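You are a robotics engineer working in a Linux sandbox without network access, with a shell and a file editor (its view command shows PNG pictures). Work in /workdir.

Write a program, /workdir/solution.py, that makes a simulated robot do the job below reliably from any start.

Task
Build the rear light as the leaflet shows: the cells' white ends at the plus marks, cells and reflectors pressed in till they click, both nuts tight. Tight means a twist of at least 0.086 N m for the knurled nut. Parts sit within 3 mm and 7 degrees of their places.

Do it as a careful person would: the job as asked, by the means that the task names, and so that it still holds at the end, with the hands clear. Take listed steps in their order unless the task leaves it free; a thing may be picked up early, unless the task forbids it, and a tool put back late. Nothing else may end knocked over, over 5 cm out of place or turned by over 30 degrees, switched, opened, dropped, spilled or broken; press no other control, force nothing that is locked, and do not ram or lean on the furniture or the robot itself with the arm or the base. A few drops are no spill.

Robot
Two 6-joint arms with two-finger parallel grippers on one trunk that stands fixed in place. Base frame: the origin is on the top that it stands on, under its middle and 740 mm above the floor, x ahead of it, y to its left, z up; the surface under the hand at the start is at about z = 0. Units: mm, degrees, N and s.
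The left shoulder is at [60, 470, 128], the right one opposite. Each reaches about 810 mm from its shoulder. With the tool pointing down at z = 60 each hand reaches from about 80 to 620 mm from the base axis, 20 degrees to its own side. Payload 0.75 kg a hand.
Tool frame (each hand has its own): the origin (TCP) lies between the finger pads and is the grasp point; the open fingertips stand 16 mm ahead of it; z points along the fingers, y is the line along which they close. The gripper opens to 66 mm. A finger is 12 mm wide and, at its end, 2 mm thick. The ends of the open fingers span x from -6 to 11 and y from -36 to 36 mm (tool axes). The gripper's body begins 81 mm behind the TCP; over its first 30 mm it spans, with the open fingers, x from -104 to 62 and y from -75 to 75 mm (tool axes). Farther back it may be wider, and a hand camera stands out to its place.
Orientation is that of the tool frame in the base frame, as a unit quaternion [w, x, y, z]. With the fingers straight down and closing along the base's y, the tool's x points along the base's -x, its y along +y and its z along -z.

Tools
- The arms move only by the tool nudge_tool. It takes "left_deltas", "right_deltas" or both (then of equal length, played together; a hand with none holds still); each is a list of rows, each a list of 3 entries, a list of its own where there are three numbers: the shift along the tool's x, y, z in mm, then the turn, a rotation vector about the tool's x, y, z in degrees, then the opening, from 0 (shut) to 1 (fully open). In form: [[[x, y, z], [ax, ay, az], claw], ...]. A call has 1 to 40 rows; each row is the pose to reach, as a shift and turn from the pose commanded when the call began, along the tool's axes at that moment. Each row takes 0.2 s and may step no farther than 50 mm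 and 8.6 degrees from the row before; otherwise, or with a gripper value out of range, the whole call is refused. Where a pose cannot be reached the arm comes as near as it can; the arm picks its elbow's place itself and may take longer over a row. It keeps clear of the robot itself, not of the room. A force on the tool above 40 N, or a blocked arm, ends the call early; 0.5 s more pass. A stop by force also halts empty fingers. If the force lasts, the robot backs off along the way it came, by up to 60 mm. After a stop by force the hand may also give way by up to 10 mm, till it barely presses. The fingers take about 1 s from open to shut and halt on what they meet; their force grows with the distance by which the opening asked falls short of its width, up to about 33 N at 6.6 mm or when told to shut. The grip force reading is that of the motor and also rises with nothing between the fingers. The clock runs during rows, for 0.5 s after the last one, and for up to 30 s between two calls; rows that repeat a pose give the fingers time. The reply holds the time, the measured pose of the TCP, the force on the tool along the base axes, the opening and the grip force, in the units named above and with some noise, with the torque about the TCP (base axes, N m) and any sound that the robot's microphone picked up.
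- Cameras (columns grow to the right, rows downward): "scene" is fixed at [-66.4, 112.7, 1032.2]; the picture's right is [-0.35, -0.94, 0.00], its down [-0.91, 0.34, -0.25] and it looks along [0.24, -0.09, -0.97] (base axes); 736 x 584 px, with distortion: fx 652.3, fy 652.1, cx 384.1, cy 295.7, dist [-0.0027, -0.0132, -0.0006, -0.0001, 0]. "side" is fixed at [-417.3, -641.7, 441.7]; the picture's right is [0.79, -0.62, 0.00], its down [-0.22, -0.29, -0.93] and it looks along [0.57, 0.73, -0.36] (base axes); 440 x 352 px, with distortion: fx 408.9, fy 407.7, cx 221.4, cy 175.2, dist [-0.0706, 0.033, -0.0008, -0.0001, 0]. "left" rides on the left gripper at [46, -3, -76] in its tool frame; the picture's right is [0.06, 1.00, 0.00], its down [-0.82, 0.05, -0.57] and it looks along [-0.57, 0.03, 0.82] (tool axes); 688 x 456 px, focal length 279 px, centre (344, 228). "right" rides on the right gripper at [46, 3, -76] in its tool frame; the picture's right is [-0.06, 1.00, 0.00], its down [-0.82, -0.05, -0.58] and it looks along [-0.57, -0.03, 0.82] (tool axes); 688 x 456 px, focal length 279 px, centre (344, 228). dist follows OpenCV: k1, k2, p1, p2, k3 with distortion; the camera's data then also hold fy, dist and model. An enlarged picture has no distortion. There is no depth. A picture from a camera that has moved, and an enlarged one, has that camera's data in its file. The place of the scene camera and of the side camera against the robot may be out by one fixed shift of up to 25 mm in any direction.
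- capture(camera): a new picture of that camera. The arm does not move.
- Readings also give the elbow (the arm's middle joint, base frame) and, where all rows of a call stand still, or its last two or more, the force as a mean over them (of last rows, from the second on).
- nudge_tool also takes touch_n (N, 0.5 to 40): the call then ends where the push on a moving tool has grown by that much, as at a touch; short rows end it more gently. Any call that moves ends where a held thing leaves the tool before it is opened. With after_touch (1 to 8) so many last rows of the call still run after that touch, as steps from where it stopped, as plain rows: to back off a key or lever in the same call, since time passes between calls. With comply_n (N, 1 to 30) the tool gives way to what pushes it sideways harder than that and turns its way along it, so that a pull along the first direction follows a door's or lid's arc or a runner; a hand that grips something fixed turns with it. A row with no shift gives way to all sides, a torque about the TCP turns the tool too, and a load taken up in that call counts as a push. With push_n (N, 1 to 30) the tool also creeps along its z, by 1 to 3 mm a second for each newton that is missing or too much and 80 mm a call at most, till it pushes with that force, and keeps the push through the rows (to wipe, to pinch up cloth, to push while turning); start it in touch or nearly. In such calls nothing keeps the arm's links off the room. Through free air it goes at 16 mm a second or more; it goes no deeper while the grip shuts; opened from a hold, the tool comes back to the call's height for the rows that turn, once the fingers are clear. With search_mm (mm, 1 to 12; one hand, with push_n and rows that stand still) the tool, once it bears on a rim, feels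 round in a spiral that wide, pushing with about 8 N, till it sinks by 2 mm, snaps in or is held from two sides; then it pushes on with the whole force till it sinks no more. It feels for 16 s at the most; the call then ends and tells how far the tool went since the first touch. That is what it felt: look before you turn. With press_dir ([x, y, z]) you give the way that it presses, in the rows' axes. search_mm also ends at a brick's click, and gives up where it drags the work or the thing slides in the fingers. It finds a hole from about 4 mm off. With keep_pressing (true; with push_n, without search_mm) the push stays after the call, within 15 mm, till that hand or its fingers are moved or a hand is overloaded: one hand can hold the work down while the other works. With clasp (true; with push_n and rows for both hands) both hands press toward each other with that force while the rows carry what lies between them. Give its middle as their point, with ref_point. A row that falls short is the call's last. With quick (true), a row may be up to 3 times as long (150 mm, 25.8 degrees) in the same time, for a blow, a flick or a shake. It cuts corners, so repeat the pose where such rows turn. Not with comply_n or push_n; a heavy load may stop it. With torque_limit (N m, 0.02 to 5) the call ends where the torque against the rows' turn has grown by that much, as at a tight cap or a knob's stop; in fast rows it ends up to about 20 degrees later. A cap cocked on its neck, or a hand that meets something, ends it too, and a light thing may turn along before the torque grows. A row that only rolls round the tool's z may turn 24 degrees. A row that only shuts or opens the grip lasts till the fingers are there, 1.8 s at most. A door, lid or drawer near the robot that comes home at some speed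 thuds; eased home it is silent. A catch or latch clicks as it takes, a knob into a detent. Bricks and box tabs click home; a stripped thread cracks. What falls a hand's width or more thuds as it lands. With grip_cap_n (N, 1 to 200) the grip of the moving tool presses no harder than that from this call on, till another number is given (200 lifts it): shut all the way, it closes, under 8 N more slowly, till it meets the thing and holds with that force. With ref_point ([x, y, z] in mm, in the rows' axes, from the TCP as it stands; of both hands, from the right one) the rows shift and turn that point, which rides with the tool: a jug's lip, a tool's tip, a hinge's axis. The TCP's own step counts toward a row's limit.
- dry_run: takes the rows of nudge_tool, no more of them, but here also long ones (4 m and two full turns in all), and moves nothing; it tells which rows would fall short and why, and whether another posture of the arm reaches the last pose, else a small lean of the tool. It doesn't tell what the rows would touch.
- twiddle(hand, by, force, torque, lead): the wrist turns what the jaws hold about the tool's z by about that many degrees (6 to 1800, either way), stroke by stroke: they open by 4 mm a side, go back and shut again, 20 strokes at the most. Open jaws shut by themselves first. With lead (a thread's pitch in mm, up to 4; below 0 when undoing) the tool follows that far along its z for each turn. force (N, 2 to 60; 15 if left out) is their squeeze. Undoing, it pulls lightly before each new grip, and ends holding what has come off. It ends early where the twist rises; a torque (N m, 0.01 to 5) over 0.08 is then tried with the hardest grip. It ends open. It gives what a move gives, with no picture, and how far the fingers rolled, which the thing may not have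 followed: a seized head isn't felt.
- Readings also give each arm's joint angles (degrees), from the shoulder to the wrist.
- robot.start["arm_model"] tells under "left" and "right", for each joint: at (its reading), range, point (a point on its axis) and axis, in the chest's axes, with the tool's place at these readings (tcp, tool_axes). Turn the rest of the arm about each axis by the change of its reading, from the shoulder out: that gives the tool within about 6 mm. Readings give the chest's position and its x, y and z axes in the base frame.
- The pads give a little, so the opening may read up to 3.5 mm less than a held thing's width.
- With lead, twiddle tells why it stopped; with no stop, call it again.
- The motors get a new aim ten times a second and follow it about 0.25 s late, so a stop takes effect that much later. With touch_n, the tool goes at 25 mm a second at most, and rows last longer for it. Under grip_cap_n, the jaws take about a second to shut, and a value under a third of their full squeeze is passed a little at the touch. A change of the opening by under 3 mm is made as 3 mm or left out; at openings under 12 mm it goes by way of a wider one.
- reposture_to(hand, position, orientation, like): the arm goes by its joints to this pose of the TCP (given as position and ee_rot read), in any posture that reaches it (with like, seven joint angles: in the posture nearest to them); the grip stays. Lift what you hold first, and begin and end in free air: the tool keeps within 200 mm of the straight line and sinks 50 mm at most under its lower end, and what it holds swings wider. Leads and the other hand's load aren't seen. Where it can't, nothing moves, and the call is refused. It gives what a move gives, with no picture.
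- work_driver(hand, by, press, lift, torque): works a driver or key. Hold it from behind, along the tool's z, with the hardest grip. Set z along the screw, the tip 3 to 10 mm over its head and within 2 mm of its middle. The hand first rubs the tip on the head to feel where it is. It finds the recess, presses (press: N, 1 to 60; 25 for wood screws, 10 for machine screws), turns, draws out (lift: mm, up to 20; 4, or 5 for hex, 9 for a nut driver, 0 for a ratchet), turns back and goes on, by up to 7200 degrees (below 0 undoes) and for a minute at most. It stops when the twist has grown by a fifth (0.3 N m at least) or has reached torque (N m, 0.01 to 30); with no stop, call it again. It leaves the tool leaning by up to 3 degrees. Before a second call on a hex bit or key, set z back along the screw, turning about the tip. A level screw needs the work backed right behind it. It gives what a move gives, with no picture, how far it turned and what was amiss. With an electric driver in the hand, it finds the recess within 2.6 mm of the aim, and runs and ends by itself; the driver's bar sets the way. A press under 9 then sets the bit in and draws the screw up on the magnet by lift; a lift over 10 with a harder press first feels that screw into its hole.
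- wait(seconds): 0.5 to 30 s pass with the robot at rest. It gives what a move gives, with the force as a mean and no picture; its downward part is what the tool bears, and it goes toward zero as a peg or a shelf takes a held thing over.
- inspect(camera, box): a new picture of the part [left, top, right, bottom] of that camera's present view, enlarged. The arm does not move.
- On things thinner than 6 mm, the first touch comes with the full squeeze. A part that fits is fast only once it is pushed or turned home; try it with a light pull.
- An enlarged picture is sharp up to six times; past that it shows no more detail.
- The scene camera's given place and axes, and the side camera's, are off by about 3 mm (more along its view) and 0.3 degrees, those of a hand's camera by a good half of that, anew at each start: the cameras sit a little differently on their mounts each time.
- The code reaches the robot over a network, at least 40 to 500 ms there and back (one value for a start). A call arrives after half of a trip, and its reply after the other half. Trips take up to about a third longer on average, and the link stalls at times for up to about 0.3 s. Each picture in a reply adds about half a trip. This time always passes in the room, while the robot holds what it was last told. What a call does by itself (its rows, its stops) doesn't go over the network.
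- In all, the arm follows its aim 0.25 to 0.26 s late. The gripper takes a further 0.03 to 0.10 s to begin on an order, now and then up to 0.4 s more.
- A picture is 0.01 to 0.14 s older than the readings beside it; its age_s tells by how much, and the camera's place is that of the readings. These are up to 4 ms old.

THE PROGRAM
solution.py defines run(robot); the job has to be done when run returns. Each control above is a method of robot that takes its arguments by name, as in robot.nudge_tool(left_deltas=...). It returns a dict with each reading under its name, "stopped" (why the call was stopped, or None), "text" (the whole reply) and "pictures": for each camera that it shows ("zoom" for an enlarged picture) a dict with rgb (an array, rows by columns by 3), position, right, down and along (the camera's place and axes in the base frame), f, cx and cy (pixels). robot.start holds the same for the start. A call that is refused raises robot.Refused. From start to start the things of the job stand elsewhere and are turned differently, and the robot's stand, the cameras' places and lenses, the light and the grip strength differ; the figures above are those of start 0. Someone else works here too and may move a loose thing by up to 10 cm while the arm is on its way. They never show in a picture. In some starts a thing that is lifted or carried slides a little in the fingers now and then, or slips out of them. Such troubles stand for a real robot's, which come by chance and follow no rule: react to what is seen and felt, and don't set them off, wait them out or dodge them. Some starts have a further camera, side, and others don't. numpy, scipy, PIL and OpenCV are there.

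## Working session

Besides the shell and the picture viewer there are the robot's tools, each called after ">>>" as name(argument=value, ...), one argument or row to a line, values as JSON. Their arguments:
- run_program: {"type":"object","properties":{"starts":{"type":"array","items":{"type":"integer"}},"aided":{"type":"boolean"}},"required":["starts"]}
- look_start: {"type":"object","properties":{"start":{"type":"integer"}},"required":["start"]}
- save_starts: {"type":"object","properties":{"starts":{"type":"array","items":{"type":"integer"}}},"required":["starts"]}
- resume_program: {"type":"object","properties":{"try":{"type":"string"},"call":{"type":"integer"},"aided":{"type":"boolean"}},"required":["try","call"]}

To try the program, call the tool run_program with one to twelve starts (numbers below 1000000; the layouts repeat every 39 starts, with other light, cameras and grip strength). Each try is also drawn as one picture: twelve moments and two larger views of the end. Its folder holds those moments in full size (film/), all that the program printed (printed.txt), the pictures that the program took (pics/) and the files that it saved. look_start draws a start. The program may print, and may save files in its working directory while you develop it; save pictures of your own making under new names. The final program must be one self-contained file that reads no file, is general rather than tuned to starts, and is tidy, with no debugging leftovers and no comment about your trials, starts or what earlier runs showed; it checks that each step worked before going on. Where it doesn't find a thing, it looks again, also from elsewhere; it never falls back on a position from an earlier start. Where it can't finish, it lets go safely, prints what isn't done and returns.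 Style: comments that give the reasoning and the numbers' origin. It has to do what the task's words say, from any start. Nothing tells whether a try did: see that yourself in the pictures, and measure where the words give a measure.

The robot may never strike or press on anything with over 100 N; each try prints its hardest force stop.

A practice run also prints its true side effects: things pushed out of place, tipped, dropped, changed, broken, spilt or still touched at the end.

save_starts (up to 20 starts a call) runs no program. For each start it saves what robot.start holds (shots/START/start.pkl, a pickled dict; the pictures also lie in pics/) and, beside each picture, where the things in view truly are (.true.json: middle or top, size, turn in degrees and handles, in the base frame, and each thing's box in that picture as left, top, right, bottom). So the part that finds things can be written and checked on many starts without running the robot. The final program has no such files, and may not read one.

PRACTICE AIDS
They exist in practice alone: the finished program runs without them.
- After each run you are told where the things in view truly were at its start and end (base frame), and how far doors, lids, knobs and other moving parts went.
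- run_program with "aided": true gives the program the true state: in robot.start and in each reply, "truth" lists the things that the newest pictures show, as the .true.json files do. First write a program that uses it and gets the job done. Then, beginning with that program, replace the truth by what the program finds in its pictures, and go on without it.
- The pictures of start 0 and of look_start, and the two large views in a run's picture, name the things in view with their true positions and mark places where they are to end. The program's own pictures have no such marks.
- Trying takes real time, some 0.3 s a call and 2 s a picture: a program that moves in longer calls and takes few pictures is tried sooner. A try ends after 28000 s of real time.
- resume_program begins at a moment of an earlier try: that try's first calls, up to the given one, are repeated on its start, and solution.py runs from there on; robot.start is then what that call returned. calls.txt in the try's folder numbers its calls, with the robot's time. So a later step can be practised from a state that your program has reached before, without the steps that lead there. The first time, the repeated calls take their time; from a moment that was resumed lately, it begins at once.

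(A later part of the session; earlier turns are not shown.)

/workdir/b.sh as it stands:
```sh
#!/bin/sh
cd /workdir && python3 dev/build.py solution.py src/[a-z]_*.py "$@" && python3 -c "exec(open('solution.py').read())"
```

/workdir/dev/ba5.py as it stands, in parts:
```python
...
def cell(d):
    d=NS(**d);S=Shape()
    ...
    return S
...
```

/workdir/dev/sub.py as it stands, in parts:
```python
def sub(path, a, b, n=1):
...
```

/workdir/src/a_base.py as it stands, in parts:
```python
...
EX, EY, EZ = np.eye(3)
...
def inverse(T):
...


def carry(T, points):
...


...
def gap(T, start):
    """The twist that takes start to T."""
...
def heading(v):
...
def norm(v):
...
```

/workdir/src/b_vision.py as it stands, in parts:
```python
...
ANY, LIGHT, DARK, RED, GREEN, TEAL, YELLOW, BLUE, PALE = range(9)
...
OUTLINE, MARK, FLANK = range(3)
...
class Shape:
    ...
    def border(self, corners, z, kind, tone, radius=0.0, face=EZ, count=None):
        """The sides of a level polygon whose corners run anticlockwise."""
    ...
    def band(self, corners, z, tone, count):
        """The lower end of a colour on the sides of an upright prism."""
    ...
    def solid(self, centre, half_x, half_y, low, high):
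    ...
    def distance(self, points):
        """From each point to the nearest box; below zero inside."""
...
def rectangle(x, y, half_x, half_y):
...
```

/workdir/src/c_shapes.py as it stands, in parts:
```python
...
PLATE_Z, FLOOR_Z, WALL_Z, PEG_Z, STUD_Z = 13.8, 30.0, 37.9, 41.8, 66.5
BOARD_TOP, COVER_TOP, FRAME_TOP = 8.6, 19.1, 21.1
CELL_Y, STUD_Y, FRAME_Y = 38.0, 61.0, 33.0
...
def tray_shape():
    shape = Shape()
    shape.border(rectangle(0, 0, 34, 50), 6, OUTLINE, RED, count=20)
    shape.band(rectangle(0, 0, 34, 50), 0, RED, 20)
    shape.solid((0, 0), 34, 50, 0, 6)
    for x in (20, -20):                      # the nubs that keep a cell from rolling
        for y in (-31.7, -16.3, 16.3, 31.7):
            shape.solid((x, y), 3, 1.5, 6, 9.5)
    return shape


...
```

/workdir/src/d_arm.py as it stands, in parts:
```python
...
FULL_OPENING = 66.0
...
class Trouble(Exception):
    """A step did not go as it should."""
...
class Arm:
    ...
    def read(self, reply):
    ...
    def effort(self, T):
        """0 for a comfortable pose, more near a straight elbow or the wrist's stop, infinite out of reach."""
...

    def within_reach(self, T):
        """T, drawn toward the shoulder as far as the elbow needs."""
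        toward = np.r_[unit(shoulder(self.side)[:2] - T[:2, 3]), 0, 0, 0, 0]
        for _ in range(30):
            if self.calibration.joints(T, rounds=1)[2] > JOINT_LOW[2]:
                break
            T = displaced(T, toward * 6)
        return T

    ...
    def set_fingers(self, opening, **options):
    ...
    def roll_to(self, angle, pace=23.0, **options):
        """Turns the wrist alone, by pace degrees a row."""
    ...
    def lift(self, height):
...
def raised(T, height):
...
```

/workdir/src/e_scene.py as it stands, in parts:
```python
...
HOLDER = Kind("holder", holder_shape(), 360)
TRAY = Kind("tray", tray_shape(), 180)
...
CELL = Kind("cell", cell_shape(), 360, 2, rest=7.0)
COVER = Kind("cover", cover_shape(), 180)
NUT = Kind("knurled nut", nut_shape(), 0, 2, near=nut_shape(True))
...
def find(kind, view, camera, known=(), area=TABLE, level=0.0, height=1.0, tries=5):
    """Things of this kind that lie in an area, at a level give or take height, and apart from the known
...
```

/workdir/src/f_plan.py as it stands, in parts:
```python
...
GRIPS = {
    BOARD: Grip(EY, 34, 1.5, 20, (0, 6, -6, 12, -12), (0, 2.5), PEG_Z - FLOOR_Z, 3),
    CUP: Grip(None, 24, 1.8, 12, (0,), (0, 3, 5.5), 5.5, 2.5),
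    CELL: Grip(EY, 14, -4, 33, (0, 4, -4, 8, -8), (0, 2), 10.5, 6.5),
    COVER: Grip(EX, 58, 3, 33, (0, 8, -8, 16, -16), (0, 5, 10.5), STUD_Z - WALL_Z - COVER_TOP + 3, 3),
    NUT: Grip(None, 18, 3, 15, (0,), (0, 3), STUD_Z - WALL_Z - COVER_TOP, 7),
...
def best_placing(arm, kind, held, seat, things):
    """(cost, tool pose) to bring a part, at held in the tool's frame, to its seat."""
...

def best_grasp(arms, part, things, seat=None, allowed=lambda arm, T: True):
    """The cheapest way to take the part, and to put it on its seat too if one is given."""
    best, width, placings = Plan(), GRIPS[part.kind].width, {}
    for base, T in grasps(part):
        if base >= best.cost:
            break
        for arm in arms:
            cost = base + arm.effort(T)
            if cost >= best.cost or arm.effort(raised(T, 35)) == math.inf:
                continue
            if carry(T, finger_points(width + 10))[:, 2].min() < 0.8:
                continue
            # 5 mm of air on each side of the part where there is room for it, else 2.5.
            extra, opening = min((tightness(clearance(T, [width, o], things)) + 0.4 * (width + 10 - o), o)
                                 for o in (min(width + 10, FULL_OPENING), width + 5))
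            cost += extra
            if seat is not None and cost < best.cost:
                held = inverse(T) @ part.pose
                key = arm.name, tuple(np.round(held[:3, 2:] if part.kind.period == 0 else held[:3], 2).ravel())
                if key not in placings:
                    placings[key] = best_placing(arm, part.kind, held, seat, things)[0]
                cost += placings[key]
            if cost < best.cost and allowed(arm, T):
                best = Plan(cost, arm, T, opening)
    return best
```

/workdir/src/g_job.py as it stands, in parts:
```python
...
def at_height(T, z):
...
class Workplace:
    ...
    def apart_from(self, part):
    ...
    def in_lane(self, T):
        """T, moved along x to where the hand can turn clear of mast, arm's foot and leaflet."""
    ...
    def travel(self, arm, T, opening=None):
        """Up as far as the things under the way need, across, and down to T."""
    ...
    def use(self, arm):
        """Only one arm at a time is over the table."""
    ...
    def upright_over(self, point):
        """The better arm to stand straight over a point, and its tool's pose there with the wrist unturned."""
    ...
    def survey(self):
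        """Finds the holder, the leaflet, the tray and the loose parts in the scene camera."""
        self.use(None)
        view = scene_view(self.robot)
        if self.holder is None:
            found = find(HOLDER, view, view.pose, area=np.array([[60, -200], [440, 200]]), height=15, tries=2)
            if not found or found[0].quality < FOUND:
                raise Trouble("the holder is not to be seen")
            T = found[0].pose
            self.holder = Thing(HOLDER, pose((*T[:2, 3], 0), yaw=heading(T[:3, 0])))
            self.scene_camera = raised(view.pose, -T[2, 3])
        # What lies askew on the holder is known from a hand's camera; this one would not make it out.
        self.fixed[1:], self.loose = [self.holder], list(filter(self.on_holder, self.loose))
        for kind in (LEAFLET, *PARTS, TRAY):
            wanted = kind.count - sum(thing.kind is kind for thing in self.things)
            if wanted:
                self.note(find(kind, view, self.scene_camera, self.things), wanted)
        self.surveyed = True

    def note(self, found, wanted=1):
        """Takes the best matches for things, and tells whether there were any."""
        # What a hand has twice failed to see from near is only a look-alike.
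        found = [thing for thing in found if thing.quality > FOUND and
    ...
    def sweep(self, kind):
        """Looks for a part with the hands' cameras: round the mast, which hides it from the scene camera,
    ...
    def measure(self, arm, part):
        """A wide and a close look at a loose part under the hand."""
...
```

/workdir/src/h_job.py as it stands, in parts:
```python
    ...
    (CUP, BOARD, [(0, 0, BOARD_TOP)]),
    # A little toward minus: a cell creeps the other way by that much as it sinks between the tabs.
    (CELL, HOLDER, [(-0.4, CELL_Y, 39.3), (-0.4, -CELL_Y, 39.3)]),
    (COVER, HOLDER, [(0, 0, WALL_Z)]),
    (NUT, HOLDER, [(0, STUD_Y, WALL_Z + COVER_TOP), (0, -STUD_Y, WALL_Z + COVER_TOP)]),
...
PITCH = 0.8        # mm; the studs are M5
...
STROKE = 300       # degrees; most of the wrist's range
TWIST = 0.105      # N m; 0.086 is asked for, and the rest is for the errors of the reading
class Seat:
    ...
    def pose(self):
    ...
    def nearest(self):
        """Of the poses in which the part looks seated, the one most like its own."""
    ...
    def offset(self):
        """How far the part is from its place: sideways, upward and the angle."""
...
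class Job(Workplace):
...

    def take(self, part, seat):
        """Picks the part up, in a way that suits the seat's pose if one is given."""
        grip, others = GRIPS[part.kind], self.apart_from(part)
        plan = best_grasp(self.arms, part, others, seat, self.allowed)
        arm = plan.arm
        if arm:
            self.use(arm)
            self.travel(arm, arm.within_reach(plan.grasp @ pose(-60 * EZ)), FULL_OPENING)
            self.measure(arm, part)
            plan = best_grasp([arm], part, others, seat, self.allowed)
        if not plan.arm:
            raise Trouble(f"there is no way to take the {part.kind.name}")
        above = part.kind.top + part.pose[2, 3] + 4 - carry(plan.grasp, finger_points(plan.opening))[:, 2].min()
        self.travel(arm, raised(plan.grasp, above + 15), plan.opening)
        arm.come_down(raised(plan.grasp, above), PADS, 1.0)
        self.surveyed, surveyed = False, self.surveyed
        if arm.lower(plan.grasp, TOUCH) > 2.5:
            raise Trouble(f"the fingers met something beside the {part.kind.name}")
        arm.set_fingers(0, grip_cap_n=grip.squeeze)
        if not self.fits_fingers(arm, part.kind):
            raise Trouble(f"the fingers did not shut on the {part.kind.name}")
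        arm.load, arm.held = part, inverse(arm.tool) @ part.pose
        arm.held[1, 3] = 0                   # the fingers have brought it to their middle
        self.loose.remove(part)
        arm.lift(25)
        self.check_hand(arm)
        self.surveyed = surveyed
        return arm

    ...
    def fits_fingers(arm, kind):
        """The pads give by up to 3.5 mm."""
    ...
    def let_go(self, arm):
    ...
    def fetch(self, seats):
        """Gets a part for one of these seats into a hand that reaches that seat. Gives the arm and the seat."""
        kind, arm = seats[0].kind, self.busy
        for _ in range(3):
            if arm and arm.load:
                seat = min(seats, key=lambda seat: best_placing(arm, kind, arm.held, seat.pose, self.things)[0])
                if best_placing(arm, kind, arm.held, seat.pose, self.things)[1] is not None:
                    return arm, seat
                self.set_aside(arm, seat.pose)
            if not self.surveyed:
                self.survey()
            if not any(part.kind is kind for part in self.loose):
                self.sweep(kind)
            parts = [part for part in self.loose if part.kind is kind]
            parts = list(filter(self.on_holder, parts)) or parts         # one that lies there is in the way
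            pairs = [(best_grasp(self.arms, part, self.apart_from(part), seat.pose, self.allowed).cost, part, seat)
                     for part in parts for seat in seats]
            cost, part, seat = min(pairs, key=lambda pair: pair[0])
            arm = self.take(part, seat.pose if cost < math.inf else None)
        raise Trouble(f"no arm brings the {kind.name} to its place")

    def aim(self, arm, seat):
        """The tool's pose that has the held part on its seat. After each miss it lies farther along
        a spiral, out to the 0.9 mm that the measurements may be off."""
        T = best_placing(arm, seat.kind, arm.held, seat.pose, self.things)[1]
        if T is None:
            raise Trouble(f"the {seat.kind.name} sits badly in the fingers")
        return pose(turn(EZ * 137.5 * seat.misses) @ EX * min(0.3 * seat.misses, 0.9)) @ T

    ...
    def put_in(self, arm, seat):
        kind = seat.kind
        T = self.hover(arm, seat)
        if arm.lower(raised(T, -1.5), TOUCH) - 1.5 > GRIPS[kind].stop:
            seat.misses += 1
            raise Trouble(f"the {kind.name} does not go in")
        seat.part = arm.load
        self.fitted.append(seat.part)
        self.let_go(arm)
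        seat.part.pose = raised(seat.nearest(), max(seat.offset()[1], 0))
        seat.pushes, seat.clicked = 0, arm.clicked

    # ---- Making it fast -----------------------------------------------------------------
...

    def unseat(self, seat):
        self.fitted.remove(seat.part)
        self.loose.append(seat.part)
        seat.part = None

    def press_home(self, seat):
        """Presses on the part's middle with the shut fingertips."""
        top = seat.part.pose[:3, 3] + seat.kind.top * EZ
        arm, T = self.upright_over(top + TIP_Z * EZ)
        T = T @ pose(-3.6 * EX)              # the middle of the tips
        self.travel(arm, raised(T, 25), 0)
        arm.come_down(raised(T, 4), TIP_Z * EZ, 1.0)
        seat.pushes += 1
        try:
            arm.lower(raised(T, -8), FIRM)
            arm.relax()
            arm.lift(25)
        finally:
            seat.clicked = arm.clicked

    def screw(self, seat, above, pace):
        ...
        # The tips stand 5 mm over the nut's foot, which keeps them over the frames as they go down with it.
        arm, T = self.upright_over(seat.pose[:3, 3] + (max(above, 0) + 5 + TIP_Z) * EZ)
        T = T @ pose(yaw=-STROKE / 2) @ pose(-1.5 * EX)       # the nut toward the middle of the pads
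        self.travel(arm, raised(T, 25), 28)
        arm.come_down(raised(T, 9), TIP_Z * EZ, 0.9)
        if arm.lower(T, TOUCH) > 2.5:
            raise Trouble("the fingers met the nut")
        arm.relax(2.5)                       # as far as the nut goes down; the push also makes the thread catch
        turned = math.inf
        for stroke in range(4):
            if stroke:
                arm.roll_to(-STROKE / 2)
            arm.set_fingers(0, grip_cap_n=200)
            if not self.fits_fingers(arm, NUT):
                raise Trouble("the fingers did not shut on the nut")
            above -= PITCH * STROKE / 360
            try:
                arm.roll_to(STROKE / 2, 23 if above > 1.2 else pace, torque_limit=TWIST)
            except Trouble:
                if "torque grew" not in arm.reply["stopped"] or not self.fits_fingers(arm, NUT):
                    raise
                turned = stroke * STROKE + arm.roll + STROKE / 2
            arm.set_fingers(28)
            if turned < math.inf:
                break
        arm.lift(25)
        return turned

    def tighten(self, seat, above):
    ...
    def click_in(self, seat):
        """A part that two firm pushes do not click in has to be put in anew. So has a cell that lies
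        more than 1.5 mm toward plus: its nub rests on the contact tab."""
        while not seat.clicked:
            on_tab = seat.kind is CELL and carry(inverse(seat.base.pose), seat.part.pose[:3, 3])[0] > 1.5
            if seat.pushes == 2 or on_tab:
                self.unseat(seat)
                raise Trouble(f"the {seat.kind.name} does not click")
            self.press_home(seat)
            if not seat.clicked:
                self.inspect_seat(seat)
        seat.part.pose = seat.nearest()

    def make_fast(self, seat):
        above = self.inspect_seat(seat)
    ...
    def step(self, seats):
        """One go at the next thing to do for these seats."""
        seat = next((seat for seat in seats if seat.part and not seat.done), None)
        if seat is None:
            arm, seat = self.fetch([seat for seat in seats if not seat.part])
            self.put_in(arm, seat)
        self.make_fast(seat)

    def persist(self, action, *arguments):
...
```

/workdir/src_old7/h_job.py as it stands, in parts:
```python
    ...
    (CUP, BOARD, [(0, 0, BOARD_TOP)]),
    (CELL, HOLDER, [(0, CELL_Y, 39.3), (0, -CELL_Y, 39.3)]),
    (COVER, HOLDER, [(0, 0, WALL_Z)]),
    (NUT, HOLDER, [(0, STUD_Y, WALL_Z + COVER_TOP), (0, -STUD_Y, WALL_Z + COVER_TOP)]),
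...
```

```bash
cd /workdir && cat dev/sub.py && grep -c "" runs/03[78]*/printed.txt && grep "trying again" runs/03[78]*/printed.txt | cut -c1-150
```

```text
def sub(path, a, b, n=1):
    path = '/workdir/' + path
    s = open(path).read(); assert s.count(a) >= 1, (path, a); open(path, 'w').write(s.replace(a, b, n))
runs/037_start41/printed.txt:357
runs/037_start43/printed.txt:431
runs/037_start45/printed.txt:364
runs/037_start55/printed.txt:419
runs/038_start40/printed.txt:490
runs/038_start42/printed.txt:145
runs/038_start44/printed.txt:393
runs/038_start46/printed.txt:328
runs/038_start48/printed.txt:330
runs/038_start49/printed.txt:456
runs/038_start50/printed.txt:330
runs/038_start52/printed.txt:341
runs/037_start41/printed.txt:the cover is not where it was seen; trying again
runs/037_start43/printed.txt:the cell does not click; trying again
runs/037_start43/printed.txt:the cover does not go in; trying again
runs/037_start43/printed.txt:the cover does not go in; trying again
runs/037_start45/printed.txt:the cover does not go in; trying again
runs/037_start55/printed.txt:stopped in row 3 (left hand): the force on the tool passed its limit at 40 N (the readings are from after the stop); the 
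runs/037_start55/printed.txt:stopped in row 3 (left hand): the force on the tool passed its limit at 40 N (the readings are from after the stop); the 
runs/037_start55/printed.txt:the cell does not click; trying again
runs/038_start40/printed.txt:stopped in row 8 (right hand): the held thing left the tool; the commanded pose is now the measured one; trying again
runs/038_start40/printed.txt:the cover does not go in; trying again
runs/038_start40/printed.txt:the cover does not go in; trying again
runs/038_start40/printed.txt:stopped in row 5 (right hand): the held thing left the tool; the commanded pose is now the measured one; trying again
runs/038_start40/printed.txt:stopped in row 8 (left hand): the held thing left the tool; the commanded pose is now the measured one; trying again
runs/038_start40/printed.txt:stopped in row 8 (left hand): the held thing left the tool; the commanded pose is now the measured one; trying again
runs/038_start40/printed.txt:stopped in row 8 (left hand): the held thing left the tool; the commanded pose is now the measured one; trying again
runs/038_start40/printed.txt:stopped in row 8 (left hand): the held thing left the tool; the commanded pose is now the measured one; trying again
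runs/038_start40/printed.txt:stopped in row 8 (left hand): the held thing left the tool; the commanded pose is now the measured one; trying again
runs/038_start40/printed.txt:stopped in row 8 (left hand): the held thing left the tool; the commanded pose is now the measured one; trying again
runs/038_start40/printed.txt:stopped in row 1 (right hand): the force on the tool passed its limit at 40 N (the readings are from after the stop); the
runs/038_start42/printed.txt:the cell is not where it was seen; trying again
runs/038_start42/printed.txt:there is no way to take the cell; trying again
runs/038_start42/printed.txt:there is no way to take the cell; trying again
runs/038_start42/printed.txt:there is no way to take the cell; trying again
runs/038_start42/printed.txt:there is no way to take the cell; trying again
runs/038_start42/printed.txt:there is no way to take the cell; trying again
runs/038_start42/printed.txt:there is no way to take the cell; trying again
runs/038_start42/printed.txt:there is no way to take the cell; trying again
runs/038_start42/printed.txt:there is no way to take the cell; trying again
runs/038_start42/printed.txt:there is no way to take the cell; trying again
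runs/038_start42/printed.txt:there is no way to take the cell; trying again
runs/038_start44/printed.txt:the cell does not lie in its place; trying again
runs/038_start46/printed.txt:the knurled nut is not where it was seen; trying again
runs/038_start49/printed.txt:the fingers did not shut on the cell; trying again
runs/038_start49/printed.txt:stopped in row 3 (left hand): the force on the tool passed its limit at 40 N (the readings are from after the stop); the 
runs/038_start49/printed.txt:the cell does not click; trying again
runs/038_start49/printed.txt:the cover does not go in; trying again
runs/038_start49/printed.txt:the cover does not go in; trying again
runs/038_start49/printed.txt:the cover does not go in; trying again
runs/038_start49/printed.txt:the cover does not go in; trying again
runs/038_start52/printed.txt:stopped in row 22 (left hand): the held thing left the tool; the commanded pose is now the measured one; trying again
```

```bash
cd /workdir && cat dev/pc.py; python3 dev/pc.py 038_start49 038_start40 037_start43 037_start45 038_start44 038_start46 038_start48 2>&1 | cut -c1-220 | head -60
```

```text
import re,sys,numpy as np
np.set_printoptions(linewidth=200,suppress=True,precision=2,sign=' ',floatmode='fixed')
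for d in sys.argv[1:]:
    L=open(d+'/printed.txt').read().split('\n'); seen={}; what=None
    for i,l in enumerate(L):
        if l.startswith('== inspect_seat'): what=l.split()[2][:4]
        g=re.search(r'^   seat \[(.*?)\]',l)
        if g:
            v=np.fromstring(g[1],sep=' '); seen[what+(('+' if v[1]>0 else '-') if what=='cell' else '')]=v
        if l.startswith('== put_in') and 'cover' in l:
            rows=[]; ok=True
            for m in L[i+1:]:
                if m.startswith('== '): break
                if 'does not go' in m: ok=False
                g=re.search(r'lower d.*part \[(.*?)\] tilt \[(.*?)\] yaw (\S+) F \[(.*?)\]',m)
                if g: rows.append(np.r_[np.fromstring(g[1],sep=' '),(float(g[3])+90)%180-90])
            if not rows or 'cell+' not in seen: continue
            rows=np.array(rows); e=rows[-1] if not ok else rows[np.argmin(abs(rows[:,2]-42))]
            print(d[5:],'ok  ' if ok else 'FAIL',e,'cup',seen['mirr'][:2],'cover-cup',e[:2]-seen['mirr'][:2],'cells x',np.array([seen['cell+'][0],seen['cell-'][0]]))
Traceback (most recent call last):
  File "/workdir/dev/pc.py", line 4, in <module>
    L=open(d+'/printed.txt').read().split('\n'); seen={}; what=None
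      ~~~~^^^^^^^^^^^^^^^^^^
FileNotFoundError: [Errno 2] No such file or directory: '038_start49/printed.txt'
```

```bash
cd /workdir && python3 dev/pc.py runs/03[5678]_start* 2>&1 | cut -c1-220 | head -70; grep -n "lower d" runs/038_start49/printed.txt | sed -n 1,5p; awk '/== put_in.*cover/,/== make_fast/' runs/038_start49/printed.txt | grep "lower d\|trying" | cut -c1-150
```

```text
035_start47 ok   [  0.19   0.61  42.71   0.00] cup [-0.04 -0.30] cover-cup [ 0.23  0.91] cells x [ 0.44 -0.08]
035_start55 ok   [-0.26 -0.63 41.69 -0.10] cup [ 0.22  1.02] cover-cup [-0.48 -1.65] cells x [-0.02 -0.20]
035_start76 FAIL [-0.23 -0.22 42.82  0.20] cup [-0.42  0.79] cover-cup [ 0.19 -1.01] cells x [ 0.50  0.87]
035_start76 ok   [ 0.34  0.88 39.72 -0.10] cup [-0.42  0.79] cover-cup [ 0.76  0.09] cells x [ 0.50  0.87]
037_start41 ok   [ 0.12 -0.35 40.07 -0.20] cup [-0.40  0.82] cover-cup [ 0.52 -1.17] cells x [-0.62  0.07]
037_start43 FAIL [-0.78 -0.33 44.18  0.30] cup [ 0.27 -0.27] cover-cup [-1.05 -0.06] cells x [ 0.49  1.20]
037_start43 FAIL [-0.94 -0.42 43.90  0.00] cup [ 0.27 -0.27] cover-cup [-1.21 -0.15] cells x [ 0.49  1.20]
037_start43 ok   [-0.34 -0.70 43.65 -0.10] cup [ 0.27 -0.27] cover-cup [-0.61 -0.43] cells x [ 0.49  1.20]
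037_start45 FAIL [-0.65  0.36 42.36  0.20] cup [ 1.48  0.81] cover-cup [-2.13 -0.45] cells x [ 0.28  0.60]
037_start45 ok   [-0.32 -0.41 44.02  0.10] cup [ 1.48  0.81] cover-cup [-1.80 -1.22] cells x [ 0.28  0.60]
037_start55 ok   [ 0.13 -0.62 39.64 -0.40] cup [-0.48  0.78] cover-cup [ 0.61 -1.40] cells x [ 0.29  0.30]
038_start40 FAIL [  0.17   0.39  41.65   0.20] cup [ 0.44 -0.74] cover-cup [-0.27  1.13] cells x [-0.23  0.06]
038_start40 FAIL [ 0.22  0.88 41.82 -0.20] cup [ 0.44 -0.74] cover-cup [-0.22  1.62] cells x [-0.23  0.06]
038_start40 ok   [-0.29 -0.63 39.30 -0.20] cup [ 0.44 -0.74] cover-cup [-0.73  0.11] cells x [-0.23  0.06]
038_start44 ok   [ 0.21 -0.28 40.86 -0.50] cup [ 0.05  1.10] cover-cup [ 0.16 -1.38] cells x [ 1.22 -0.57]
038_start46 ok   [-0.08 -0.52 41.42 -0.10] cup [ 1.49 -0.33] cover-cup [-1.57 -0.19] cells x [ 0.04 -0.21]
038_start48 ok   [-0.17 -0.04 41.86  0.00] cup [-0.18 -0.36] cover-cup [ 0.01  0.32] cells x [-0.43 -0.31]
038_start49 FAIL [  0.18   0.62  42.65   0.00] cup [-0.37 -0.70] cover-cup [ 0.55  1.32] cells x [ 0.74 -1.00]
038_start49 FAIL [  0.11   0.73  42.40   0.00] cup [-0.37 -0.70] cover-cup [ 0.48  1.43] cells x [ 0.74 -1.00]
038_start49 FAIL [-0.20  0.88 42.07  0.10] cup [-0.37 -0.70] cover-cup [ 0.17  1.58] cells x [ 0.74 -1.00]
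038_start49 FAIL [-0.06  0.60 42.59 -0.10] cup [-0.37 -0.70] cover-cup [ 0.31  1.30] cells x [ 0.74 -1.00]
038_start49 ok   [-0.48  0.15 43.02 -0.10] cup [-0.37 -0.70] cover-cup [-0.11  0.85] cells x [ 0.74 -1.00]
038_start50 ok   [-0.52  0.28 44.64 -0.10] cup [-0.00 -1.03] cover-cup [-0.52  1.31] cells x [ 0.27 -0.57]
038_start52 ok   [-0.41 -0.88 43.46  0.10] cup [ 1.42  0.06] cover-cup [-1.83 -0.94] cells x [ 0.31  0.71]
15:      lower d 6.0 push 0: tips [-179.26  115.25   11.98] tilt [0.24 0.28] yaw -28.5 F [ 0.9 -2.7  5.8] open 44.0
16:      lower d 6.0 push 0: tips [-179.2   115.69    5.69] tilt [0.25 0.19] yaw -28.6 F [ 0.3 -1.3  4.8] open 44.0
17:      lower d 4.2 push 0: tips [-178.99  115.09    1.65] tilt [0.23 0.24] yaw -28.6 F [ 0.9 -1.3  5.3] open 44.0
25:      lower d 6.0 push 0: part [ 0.32 -0.45 37.93] tilt [-0.22  0.05] yaw -0.2 F [ 1.1 -1.9  4.7] open 33.4
26:      lower d 6.0 push 0: part [ 0.34 -0.13 32.55] tilt [-0.22  0.06] yaw -0.1 F [ 0.9 -2.3  4.8] open 33.4
      lower d 6.0 push 0: part [ 0.55  0.35 46.19] tilt [-0.08 -0.04] yaw -179.9 F [1.  1.4 4.5] open 57.0
      lower d 6.0 push 0: part [ 0.14  0.53 44.4 ] tilt [-0.1  -0.11] yaw -179.9 F [ 2.8  4.6 10.4] open 57.0
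      lower d 0.0 push 3: part [ 0.17  0.59 42.7 ] tilt [-0.15 -0.2 ] yaw -180.0 F [-4.9 -9.3  3.4] open 57.0
      lower d 6.0 push 3: part [ 0.07  0.59 42.63] tilt [-0.17 -0.24] yaw -180.0 F [ 4.   6.3 16.8] open 57.0
      lower d 0.0 push 6: part [ 0.18  0.62 42.65] tilt [-0.23 -0.35] yaw -180.0 F [ 1.9  4.8 12.4] open 57.0
the cover does not go in; trying again
      lower d 6.0 push 0: part [ 0.37  0.75 47.26] tilt [-0.3  0.1] yaw 179.8 F [1.6 2.  4.2] open 57.0
      lower d 6.0 push 0: part [ 0.05  0.88 44.84] tilt [-0.26  0.03] yaw -179.9 F [ 3.8  5.4 10.1] open 57.0
      lower d 0.0 push 3: part [ 0.03  1.02 44.41] tilt [-0.14 -0.13] yaw -179.7 F [ 4.3  9.2 10.2] open 57.0
      lower d 0.0 push 6: part [ 0.1   0.7  42.43] tilt [-0.15 -0.16] yaw -180.0 F [ 4.4  8.6 11.6] open 57.0
      lower d 6.0 push 6: part [ 0.11  0.73 42.4 ] tilt [-0.28 -0.38] yaw -180.0 F [-3.9 -7.2 16.9] open 57.0
the cover does not go in; trying again
      lower d 6.0 push 0: part [-0.04  0.08 47.54] tilt [-0.04  0.05] yaw -179.8 F [1.3 1.6 5.2] open 57.0
      lower d 6.0 push 0: part [-0.47  1.04 45.1 ] tilt [-0.11 -0.28] yaw -179.8 F [ 2.1  3.3 11.4] open 57.0
      lower d 0.0 push 3: part [-0.18  0.74 43.33] tilt [-0.16 -0.32] yaw -179.9 F [5.6 8.3 7.5] open 57.0
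      lower d 6.0 push 3: part [-0.29  0.93 42.13] tilt [-0.21 -0.56] yaw -180.0 F [ 0.6 -0.3 12. ] open 57.0
      lower d 0.0 push 6: part [-0.2   0.88 42.07] tilt [-0.41 -0.23] yaw -179.9 F [-3.4 -5.6  7. ] open 57.0
the cover does not go in; trying again
      lower d 6.0 push 0: part [ 0.03  0.76 47.17] tilt [-0.02 -0.2 ] yaw -179.9 F [1.2 1.6 4.1] open 57.0
      lower d 6.0 push 0: part [ 0.    1.19 44.48] tilt [-0.05 -0.42] yaw -179.9 F [ 3.   2.6 10.4] open 57.0
      lower d 0.0 push 3: part [-0.    1.18 44.28] tilt [-0.04 -0.41] yaw -179.9 F [-1.1 -2.1  7.6] open 57.0
      lower d 0.0 push 6: part [ 0.06  0.48 42.61] tilt [-0.18  0.07] yaw 180.0 F [-6.3 -9.3  7.5] open 57.0
      lower d 6.0 push 6: part [-0.06  0.6  42.59] tilt [-0.12 -0.03] yaw 179.9 F [ 2.5  3.7 21.2] open 57.0
the cover does not go in; trying again
      lower d 6.0 push 0: part [-0.19 -0.96 49.89] tilt [-0.27 -0.12] yaw 179.8 F [1.1 1.2 7. ] open 57.0
      lower d 6.0 push 0: part [-0.12  0.1  46.4 ] tilt [-0.29 -0.3 ] yaw 179.9 F [1.3 2.9 3.7] open 57.0
      lower d 6.0 push 0: part [-0.48  0.15 43.02] tilt [-0.26 -0.39] yaw 179.9 F [2.1 2.5 4.3] open 57.0
      lower d 6.0 push 0: part [-0.5  -0.07 39.62] tilt [-0.25 -0.34] yaw 179.8 F [0.8 3.5 4.8] open 57.0
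      lower d 3.2 push 0: part [-0.49 -0.04 39.19] tilt [-0.25 -0.34] yaw 179.8 F [1.4 2.1 4.3] open 57.0
      lower d 0.0 push 3: part [-0.12 -0.   38.7 ] tilt [-0.2  -0.23] yaw 179.8 F [-4.3 -6.2  2.2] open 57.0
      lower d 0.0 push 6: part [-0.15 -0.06 38.51] tilt [-0.17 -0.19] yaw 179.8 F [-0.7  1.9  6.8] open 57.0
      lower d 0.0 push 9: part [-0.02  0.09 38.43] tilt [-0.3  -0.18] yaw 179.9 F [ 2.4  6.2 11.6] open 57.0
```

```bash
cd /workdir && cp -r src src_old8 && cat > /tmp/ch.py <<'EOF'
exec(open('dev/sub.py').read())
H, G, F = 'src/h_job.py', 'src/g_job.py', 'src/f_plan.py'
sub(H, '''    # A little toward minus: a cell creeps the other way by that much as it sinks between the tabs.
    (CELL, HOLDER, [(-0.4, CELL_Y, 39.3), (-0.4, -CELL_Y, 39.3)]),
''', '''    (CELL, HOLDER, [(0, CELL_Y, 39.3), (0, -CELL_Y, 39.3)]),
''')
sub(H, '''        """A part that two firm pushes do not click in has to be put in anew. So has a cell that lies
        more than 1.5 mm toward plus: its nub rests on the contact tab."""
        while not seat.clicked:
            on_tab = seat.kind is CELL and carry(inverse(seat.base.pose), seat.part.pose[:3, 3])[0] > 1.5
            if seat.pushes == 2 or on_tab:
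''', '''        """A part that two firm pushes do not click in rests on a rim or a contact tab: it is put in anew."""
        while not seat.clicked:
            if seat.pushes == 2:
''')
sub(H, '''        seat.part.pose = seat.nearest()

''', '''        seat.part.pose = at_height(seat.part.pose, seat.pose[2, 3])

''')
# take
sub(H, '''    def take(self, part, seat):
        """Picks the part up, in a way that suits the seat's pose if one is given."""
        grip, others = GRIPS[part.kind], self.apart_from(part)
        plan = best_grasp(self.arms, part, others, seat, self.allowed)
        arm = plan.arm
        if arm:
            self.use(arm)
            self.travel(arm, arm.within_reach(plan.grasp @ pose(-60 * EZ)), FULL_OPENING)
            self.measure(arm, part)
            plan = best_grasp([arm], part, others, seat, self.allowed)
        if not plan.arm:
            raise Trouble(f"there is no way to take the {part.kind.name}")
        above =''', '''    def size_up(self, part, seat):
        """Plans the grasp. The part is measured with the hand turned as it will grasp, so that
        what is unknown about the arm is the same in both."""
        others = self.apart_from(part)
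        plan = best_grasp(self.arms, part, others, seat, self.allowed)
        for _ in range(3):
            if plan.arm:
                arm, T = plan.arm, plan.grasp @ pose(-60 * EZ)
                self.use(arm)
            else:
                arm, T = self.upright_over(self.in_lane(at_height(part.pose, 100))[:3, 3])
            self.travel(arm, arm.within_reach(T), FULL_OPENING)
            self.measure(arm, part)
            plan = best_grasp(self.arms, part, others, seat, self.allowed, arm)
            if plan.arm is arm and arm.is_turned_like(plan.grasp):
                return plan
        raise Trouble(f"there is no way to take the {part.kind.name}")

    def take(self, part, seat):
        """Picks the part up, in a way that suits the seat's pose if one is given."""
        grip, plan = GRIPS[part.kind], self.size_up(part, seat)
        arm = plan.arm
        above =''')
sub('src/d_arm.py', '''    def within_reach(self, T):''', '''    def is_turned_like(self, T):
        return norm(gap(T, self.tool)[3:]) < 50

    def within_reach(self, T):''')
sub(F, '''def best_grasp(arms, part, things, seat=None, allowed=lambda arm, T: True):
    """The cheapest way to take the part, and to put it on its seat too if one is given."""''',
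'''def best_grasp(arms, part, things, seat=None, allowed=lambda arm, T: True, ready=None):
    """The cheapest way to take the part, and to put it on its seat too if one is given.
    An arm that is ready over the part is preferred, turned as it is."""''')
sub(F, '''            cost = base + arm.effort(T)
''', '''            cost = base + arm.effort(T) + 4 * bool(ready and not (arm is ready and arm.is_turned_like(T)))
''')
# tray
sub(G, '''                self.note(find(kind, view, self.scene_camera, self.things), wanted)
        self.surveyed = True''', '''                self.note(find(kind, view, self.scene_camera, self.things), wanted)
        # Heights show poorly from so far above, but what lies over the tray lies on it.
        for tray, part in itertools.product(self.fixed, self.loose):
            if tray.kind is TRAY and tray.distance(at_height(part.pose, 3)[None, :3, 3])[0] < 0:
                part.pose = at_height(part.pose, max(part.pose[2, 3], tray.pose[2, 3] + TRAY_Z + part.kind.rest))
        self.surveyed = True''')
sub('src/c_shapes.py', '''    shape.border(rectangle(0, 0, 34, 50), 6, OUTLINE, RED, count=20)
    shape.band(rectangle(0, 0, 34, 50), 0, RED, 20)
    shape.solid((0, 0), 34, 50, 0, 6)''', '''    shape.border(rectangle(0, 0, 34, 50), TRAY_Z, OUTLINE, RED, count=20)
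    shape.band(rectangle(0, 0, 34, 50), 0, RED, 20)
    shape.solid((0, 0), 34, 50, 0, TRAY_Z)''')
sub('src/c_shapes.py', "shape.solid((x, y), 3, 1.5, 6, 9.5)", "shape.solid((x, y), 3, 1.5, TRAY_Z, 9.5)")
sub('src/c_shapes.py', "BOARD_TOP, COVER_TOP, FRAME_TOP = 8.6, 19.1, 21.1", "BOARD_TOP, COVER_TOP, FRAME_TOP, TRAY_Z = 8.6, 19.1, 21.1, 6.0")
# adoption
sub(H, '''        """Gets a part for one of these seats into a hand that reaches that seat. Gives the arm and the seat."""''',
'''        """Gets a part for one of these seats into a hand that reaches that seat, and gives the seat."""''')
sub(H, '''                    return arm, seat
''', '''                    return seat
''')
sub(H, '''                self.sweep(kind)
''', '''                self.sweep(kind)
                for seat in seats:           # it may have slipped from the fingers right into its place
                    if norm(gap(self.loose[-1].pose, seat.pose)[:2]) < 2.5:
                        self.seat(self.loose.pop(), seat)
                        return seat
''')
sub(H, '''        seat.part = arm.load
        self.fitted.append(seat.part)
        self.let_go(arm)
        seat.part.pose = raised(seat.nearest(), max(seat.offset()[1], 0))
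        seat.pushes, seat.clicked = 0, arm.clicked
''', '''        self.seat(arm.load, seat)
        self.let_go(arm)
        seat.part.pose = raised(seat.nearest(), max(seat.offset()[1], 0))
        seat.clicked = arm.clicked

    def seat(self, part, seat):
        self.fitted.append(part)
        seat.part, seat.pushes, seat.clicked = part, 0, False

    def unseat(self, seat):
        self.fitted.remove(seat.part)
        self.loose.append(seat.part)
        seat.part = None
''')
sub(H, '''    def unseat(self, seat):
        self.fitted.remove(seat.part)
        self.loose.append(seat.part)
        seat.part = None

    def press_home''', '''    def press_home''')
sub(H, '''            arm, seat = self.fetch([seat for seat in seats if not seat.part])
            self.put_in(arm, seat)
''', '''            seat = self.fetch([seat for seat in seats if not seat.part])
        if seat.part is None:
            self.put_in(self.busy, seat)
''')
# cover aim
sub(H, '''        T = best_placing(arm, seat.kind, arm.held, seat.pose, self.things)[1]
        if T is None:
            raise Trouble(f"the {seat.kind.name} sits badly''', '''        place = seat.pose
        if seat.kind is COVER:               # its walls pass the cells' ends by 1 mm: it meets them half way
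            a, b = (carry(inverse(place), cell.part.pose[:3, 3])[0] / 2 for cell in self.seats[CELL])
            place = place @ pose((a + b) / 2 * EX, yaw=heading((2 * CELL_Y, b - a)))
        T = best_placing(arm, seat.kind, arm.held, place, self.things)[1]
        if T is None:
            raise Trouble(f"the {seat.kind.name} sits badly''')
# screw
sub(H, '''        turned = math.inf
        for stroke in range(4):
            if stroke:
                arm.roll_to(-STROKE / 2)
            arm.set_fingers(0, grip_cap_n=200)
            if not self.fits_fingers(arm, NUT):
                raise Trouble("the fingers did not shut on the nut")
            above -= PITCH * STROKE / 360
            try:
                arm.roll_to(STROKE / 2, 23 if above > 1.2 else pace, torque_limit=TWIST)
            except Trouble:
                if "torque grew" not in arm.reply["stopped"] or not self.fits_fingers(arm, NUT):
                    raise
                turned = stroke * STROKE + arm.roll + STROKE / 2
            arm.set_fingers(28)
            if turned < math.inf:
                break
        arm.lift(25)
        return turned
''', '''        turned, stopped = 0, False
        while turned < 4 * STROKE - 30 and not stopped:
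            if arm.roll > STROKE / 2 - 30:
                arm.roll_to(-STROKE / 2)
            arm.set_fingers(0, grip_cap_n=200)
            if not self.fits_fingers(arm, NUT):
                raise Trouble("the fingers did not shut on the nut")
            # The twist counts from a call's start, so each grip is turned in one call, of 40 rows at most.
            start, rate = arm.roll, 23 if above - PITCH * (turned + STROKE) / 360 > 1.2 else pace
            try:
                arm.roll_to(min(start + 38 * rate, STROKE / 2), rate, torque_limit=TWIST)
            except Trouble:
                stopped = "torque grew" in arm.reply["stopped"] and self.fits_fingers(arm, NUT)
                if not stopped:
                    raise
            turned += arm.roll - start
            arm.set_fingers(28)
        arm.lift(25)
        return turned if stopped else math.inf
''')
EOF
python3 /tmp/ch.py && ./b.sh dev/dbg.py && grep -n "def screw" -A45 src/h_job.py | head -60
```

```text
246:    def screw(self, seat, above, pace):
247-        """Up to four strokes on a nut that stands so far above the cover. Gives the angle after which it
248-        withstood TWIST, or infinity if it did not.
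249-
250-        Once the nut bears, its twist grows by 0.015 N m a degree, and fingers that slip on it walk off it.
251-        As a stop comes 0.25 s late, the strokes that may end on the cover go at the slow pace.
252-        """
253-        # The tips stand 5 mm over the nut's foot, which keeps them over the frames as they go down with it.
254-        arm, T = self.upright_over(seat.pose[:3, 3] + (max(above, 0) + 5 + TIP_Z) * EZ)
255-        T = T @ pose(yaw=-STROKE / 2) @ pose(-1.5 * EX)       # the nut toward the middle of the pads
256-        self.travel(arm, raised(T, 25), 28)
257-        arm.come_down(raised(T, 9), TIP_Z * EZ, 0.9)
258-        if arm.lower(T, TOUCH) > 2.5:
259-            raise Trouble("the fingers met the nut")
260-        arm.relax(2.5)                       # as far as the nut goes down; the push also makes the thread catch
261-        turned, stopped = 0, False
262-        while turned < 4 * STROKE - 30 and not stopped:
263-            if arm.roll > STROKE / 2 - 30:
264-                arm.roll_to(-STROKE / 2)
265-            arm.set_fingers(0, grip_cap_n=200)
266-            if not self.fits_fingers(arm, NUT):
267-                raise Trouble("the fingers did not shut on the nut")
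268-            # The twist counts from a call's start, so each grip is turned in one call, of 40 rows at most.
269-            start, rate = arm.roll, 23 if above - PITCH * (turned + STROKE) / 360 > 1.2 else pace
270-            try:
271-                arm.roll_to(min(start + 38 * rate, STROKE / 2), rate, torque_limit=TWIST)
272-            except Trouble:
273-                stopped = "torque grew" in arm.reply["stopped"] and self.fits_fingers(arm, NUT)
274-                if not stopped:
275-                    raise
276-            turned += arm.roll - start
277-            arm.set_fingers(28)
278-        arm.lift(25)
279-        return turned if stopped else math.inf
280-
281-    def tighten(self, seat, above):
282-        """A nut is tight when it is seen to be down and withstands TWIST in a fresh grip."""
283-        pace = 4.0
284-        for _ in range(5):
285-            turned = self.screw(seat, above, pace)
286-            above = self.inspect_seat(seat)
287-            if turned < 30 and above < 1.5:
288-                return
289-            pace = 2.0 if turned < math.inf else 4.0
290-        raise Trouble("the nut does not come tight")
291-
```

```bash
cd /workdir && sed -i 's/self\.seat(/self.assign(/; s/def seat(self, part, seat)/def assign(self, part, seat)/' src/h_job.py && ./b.sh dev/dbg.py && grep -n "assign" solution.py; du -sh runs; df -h /workdir | tail -1
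```

```text
1602:                        self.assign(self.loose.pop(), seat)
1657:        self.assign(arm.load, seat)
1662:    def assign(self, part, seat):
3.8G	runs
/dev/vda        252G  5.5G   76G   7% /
```

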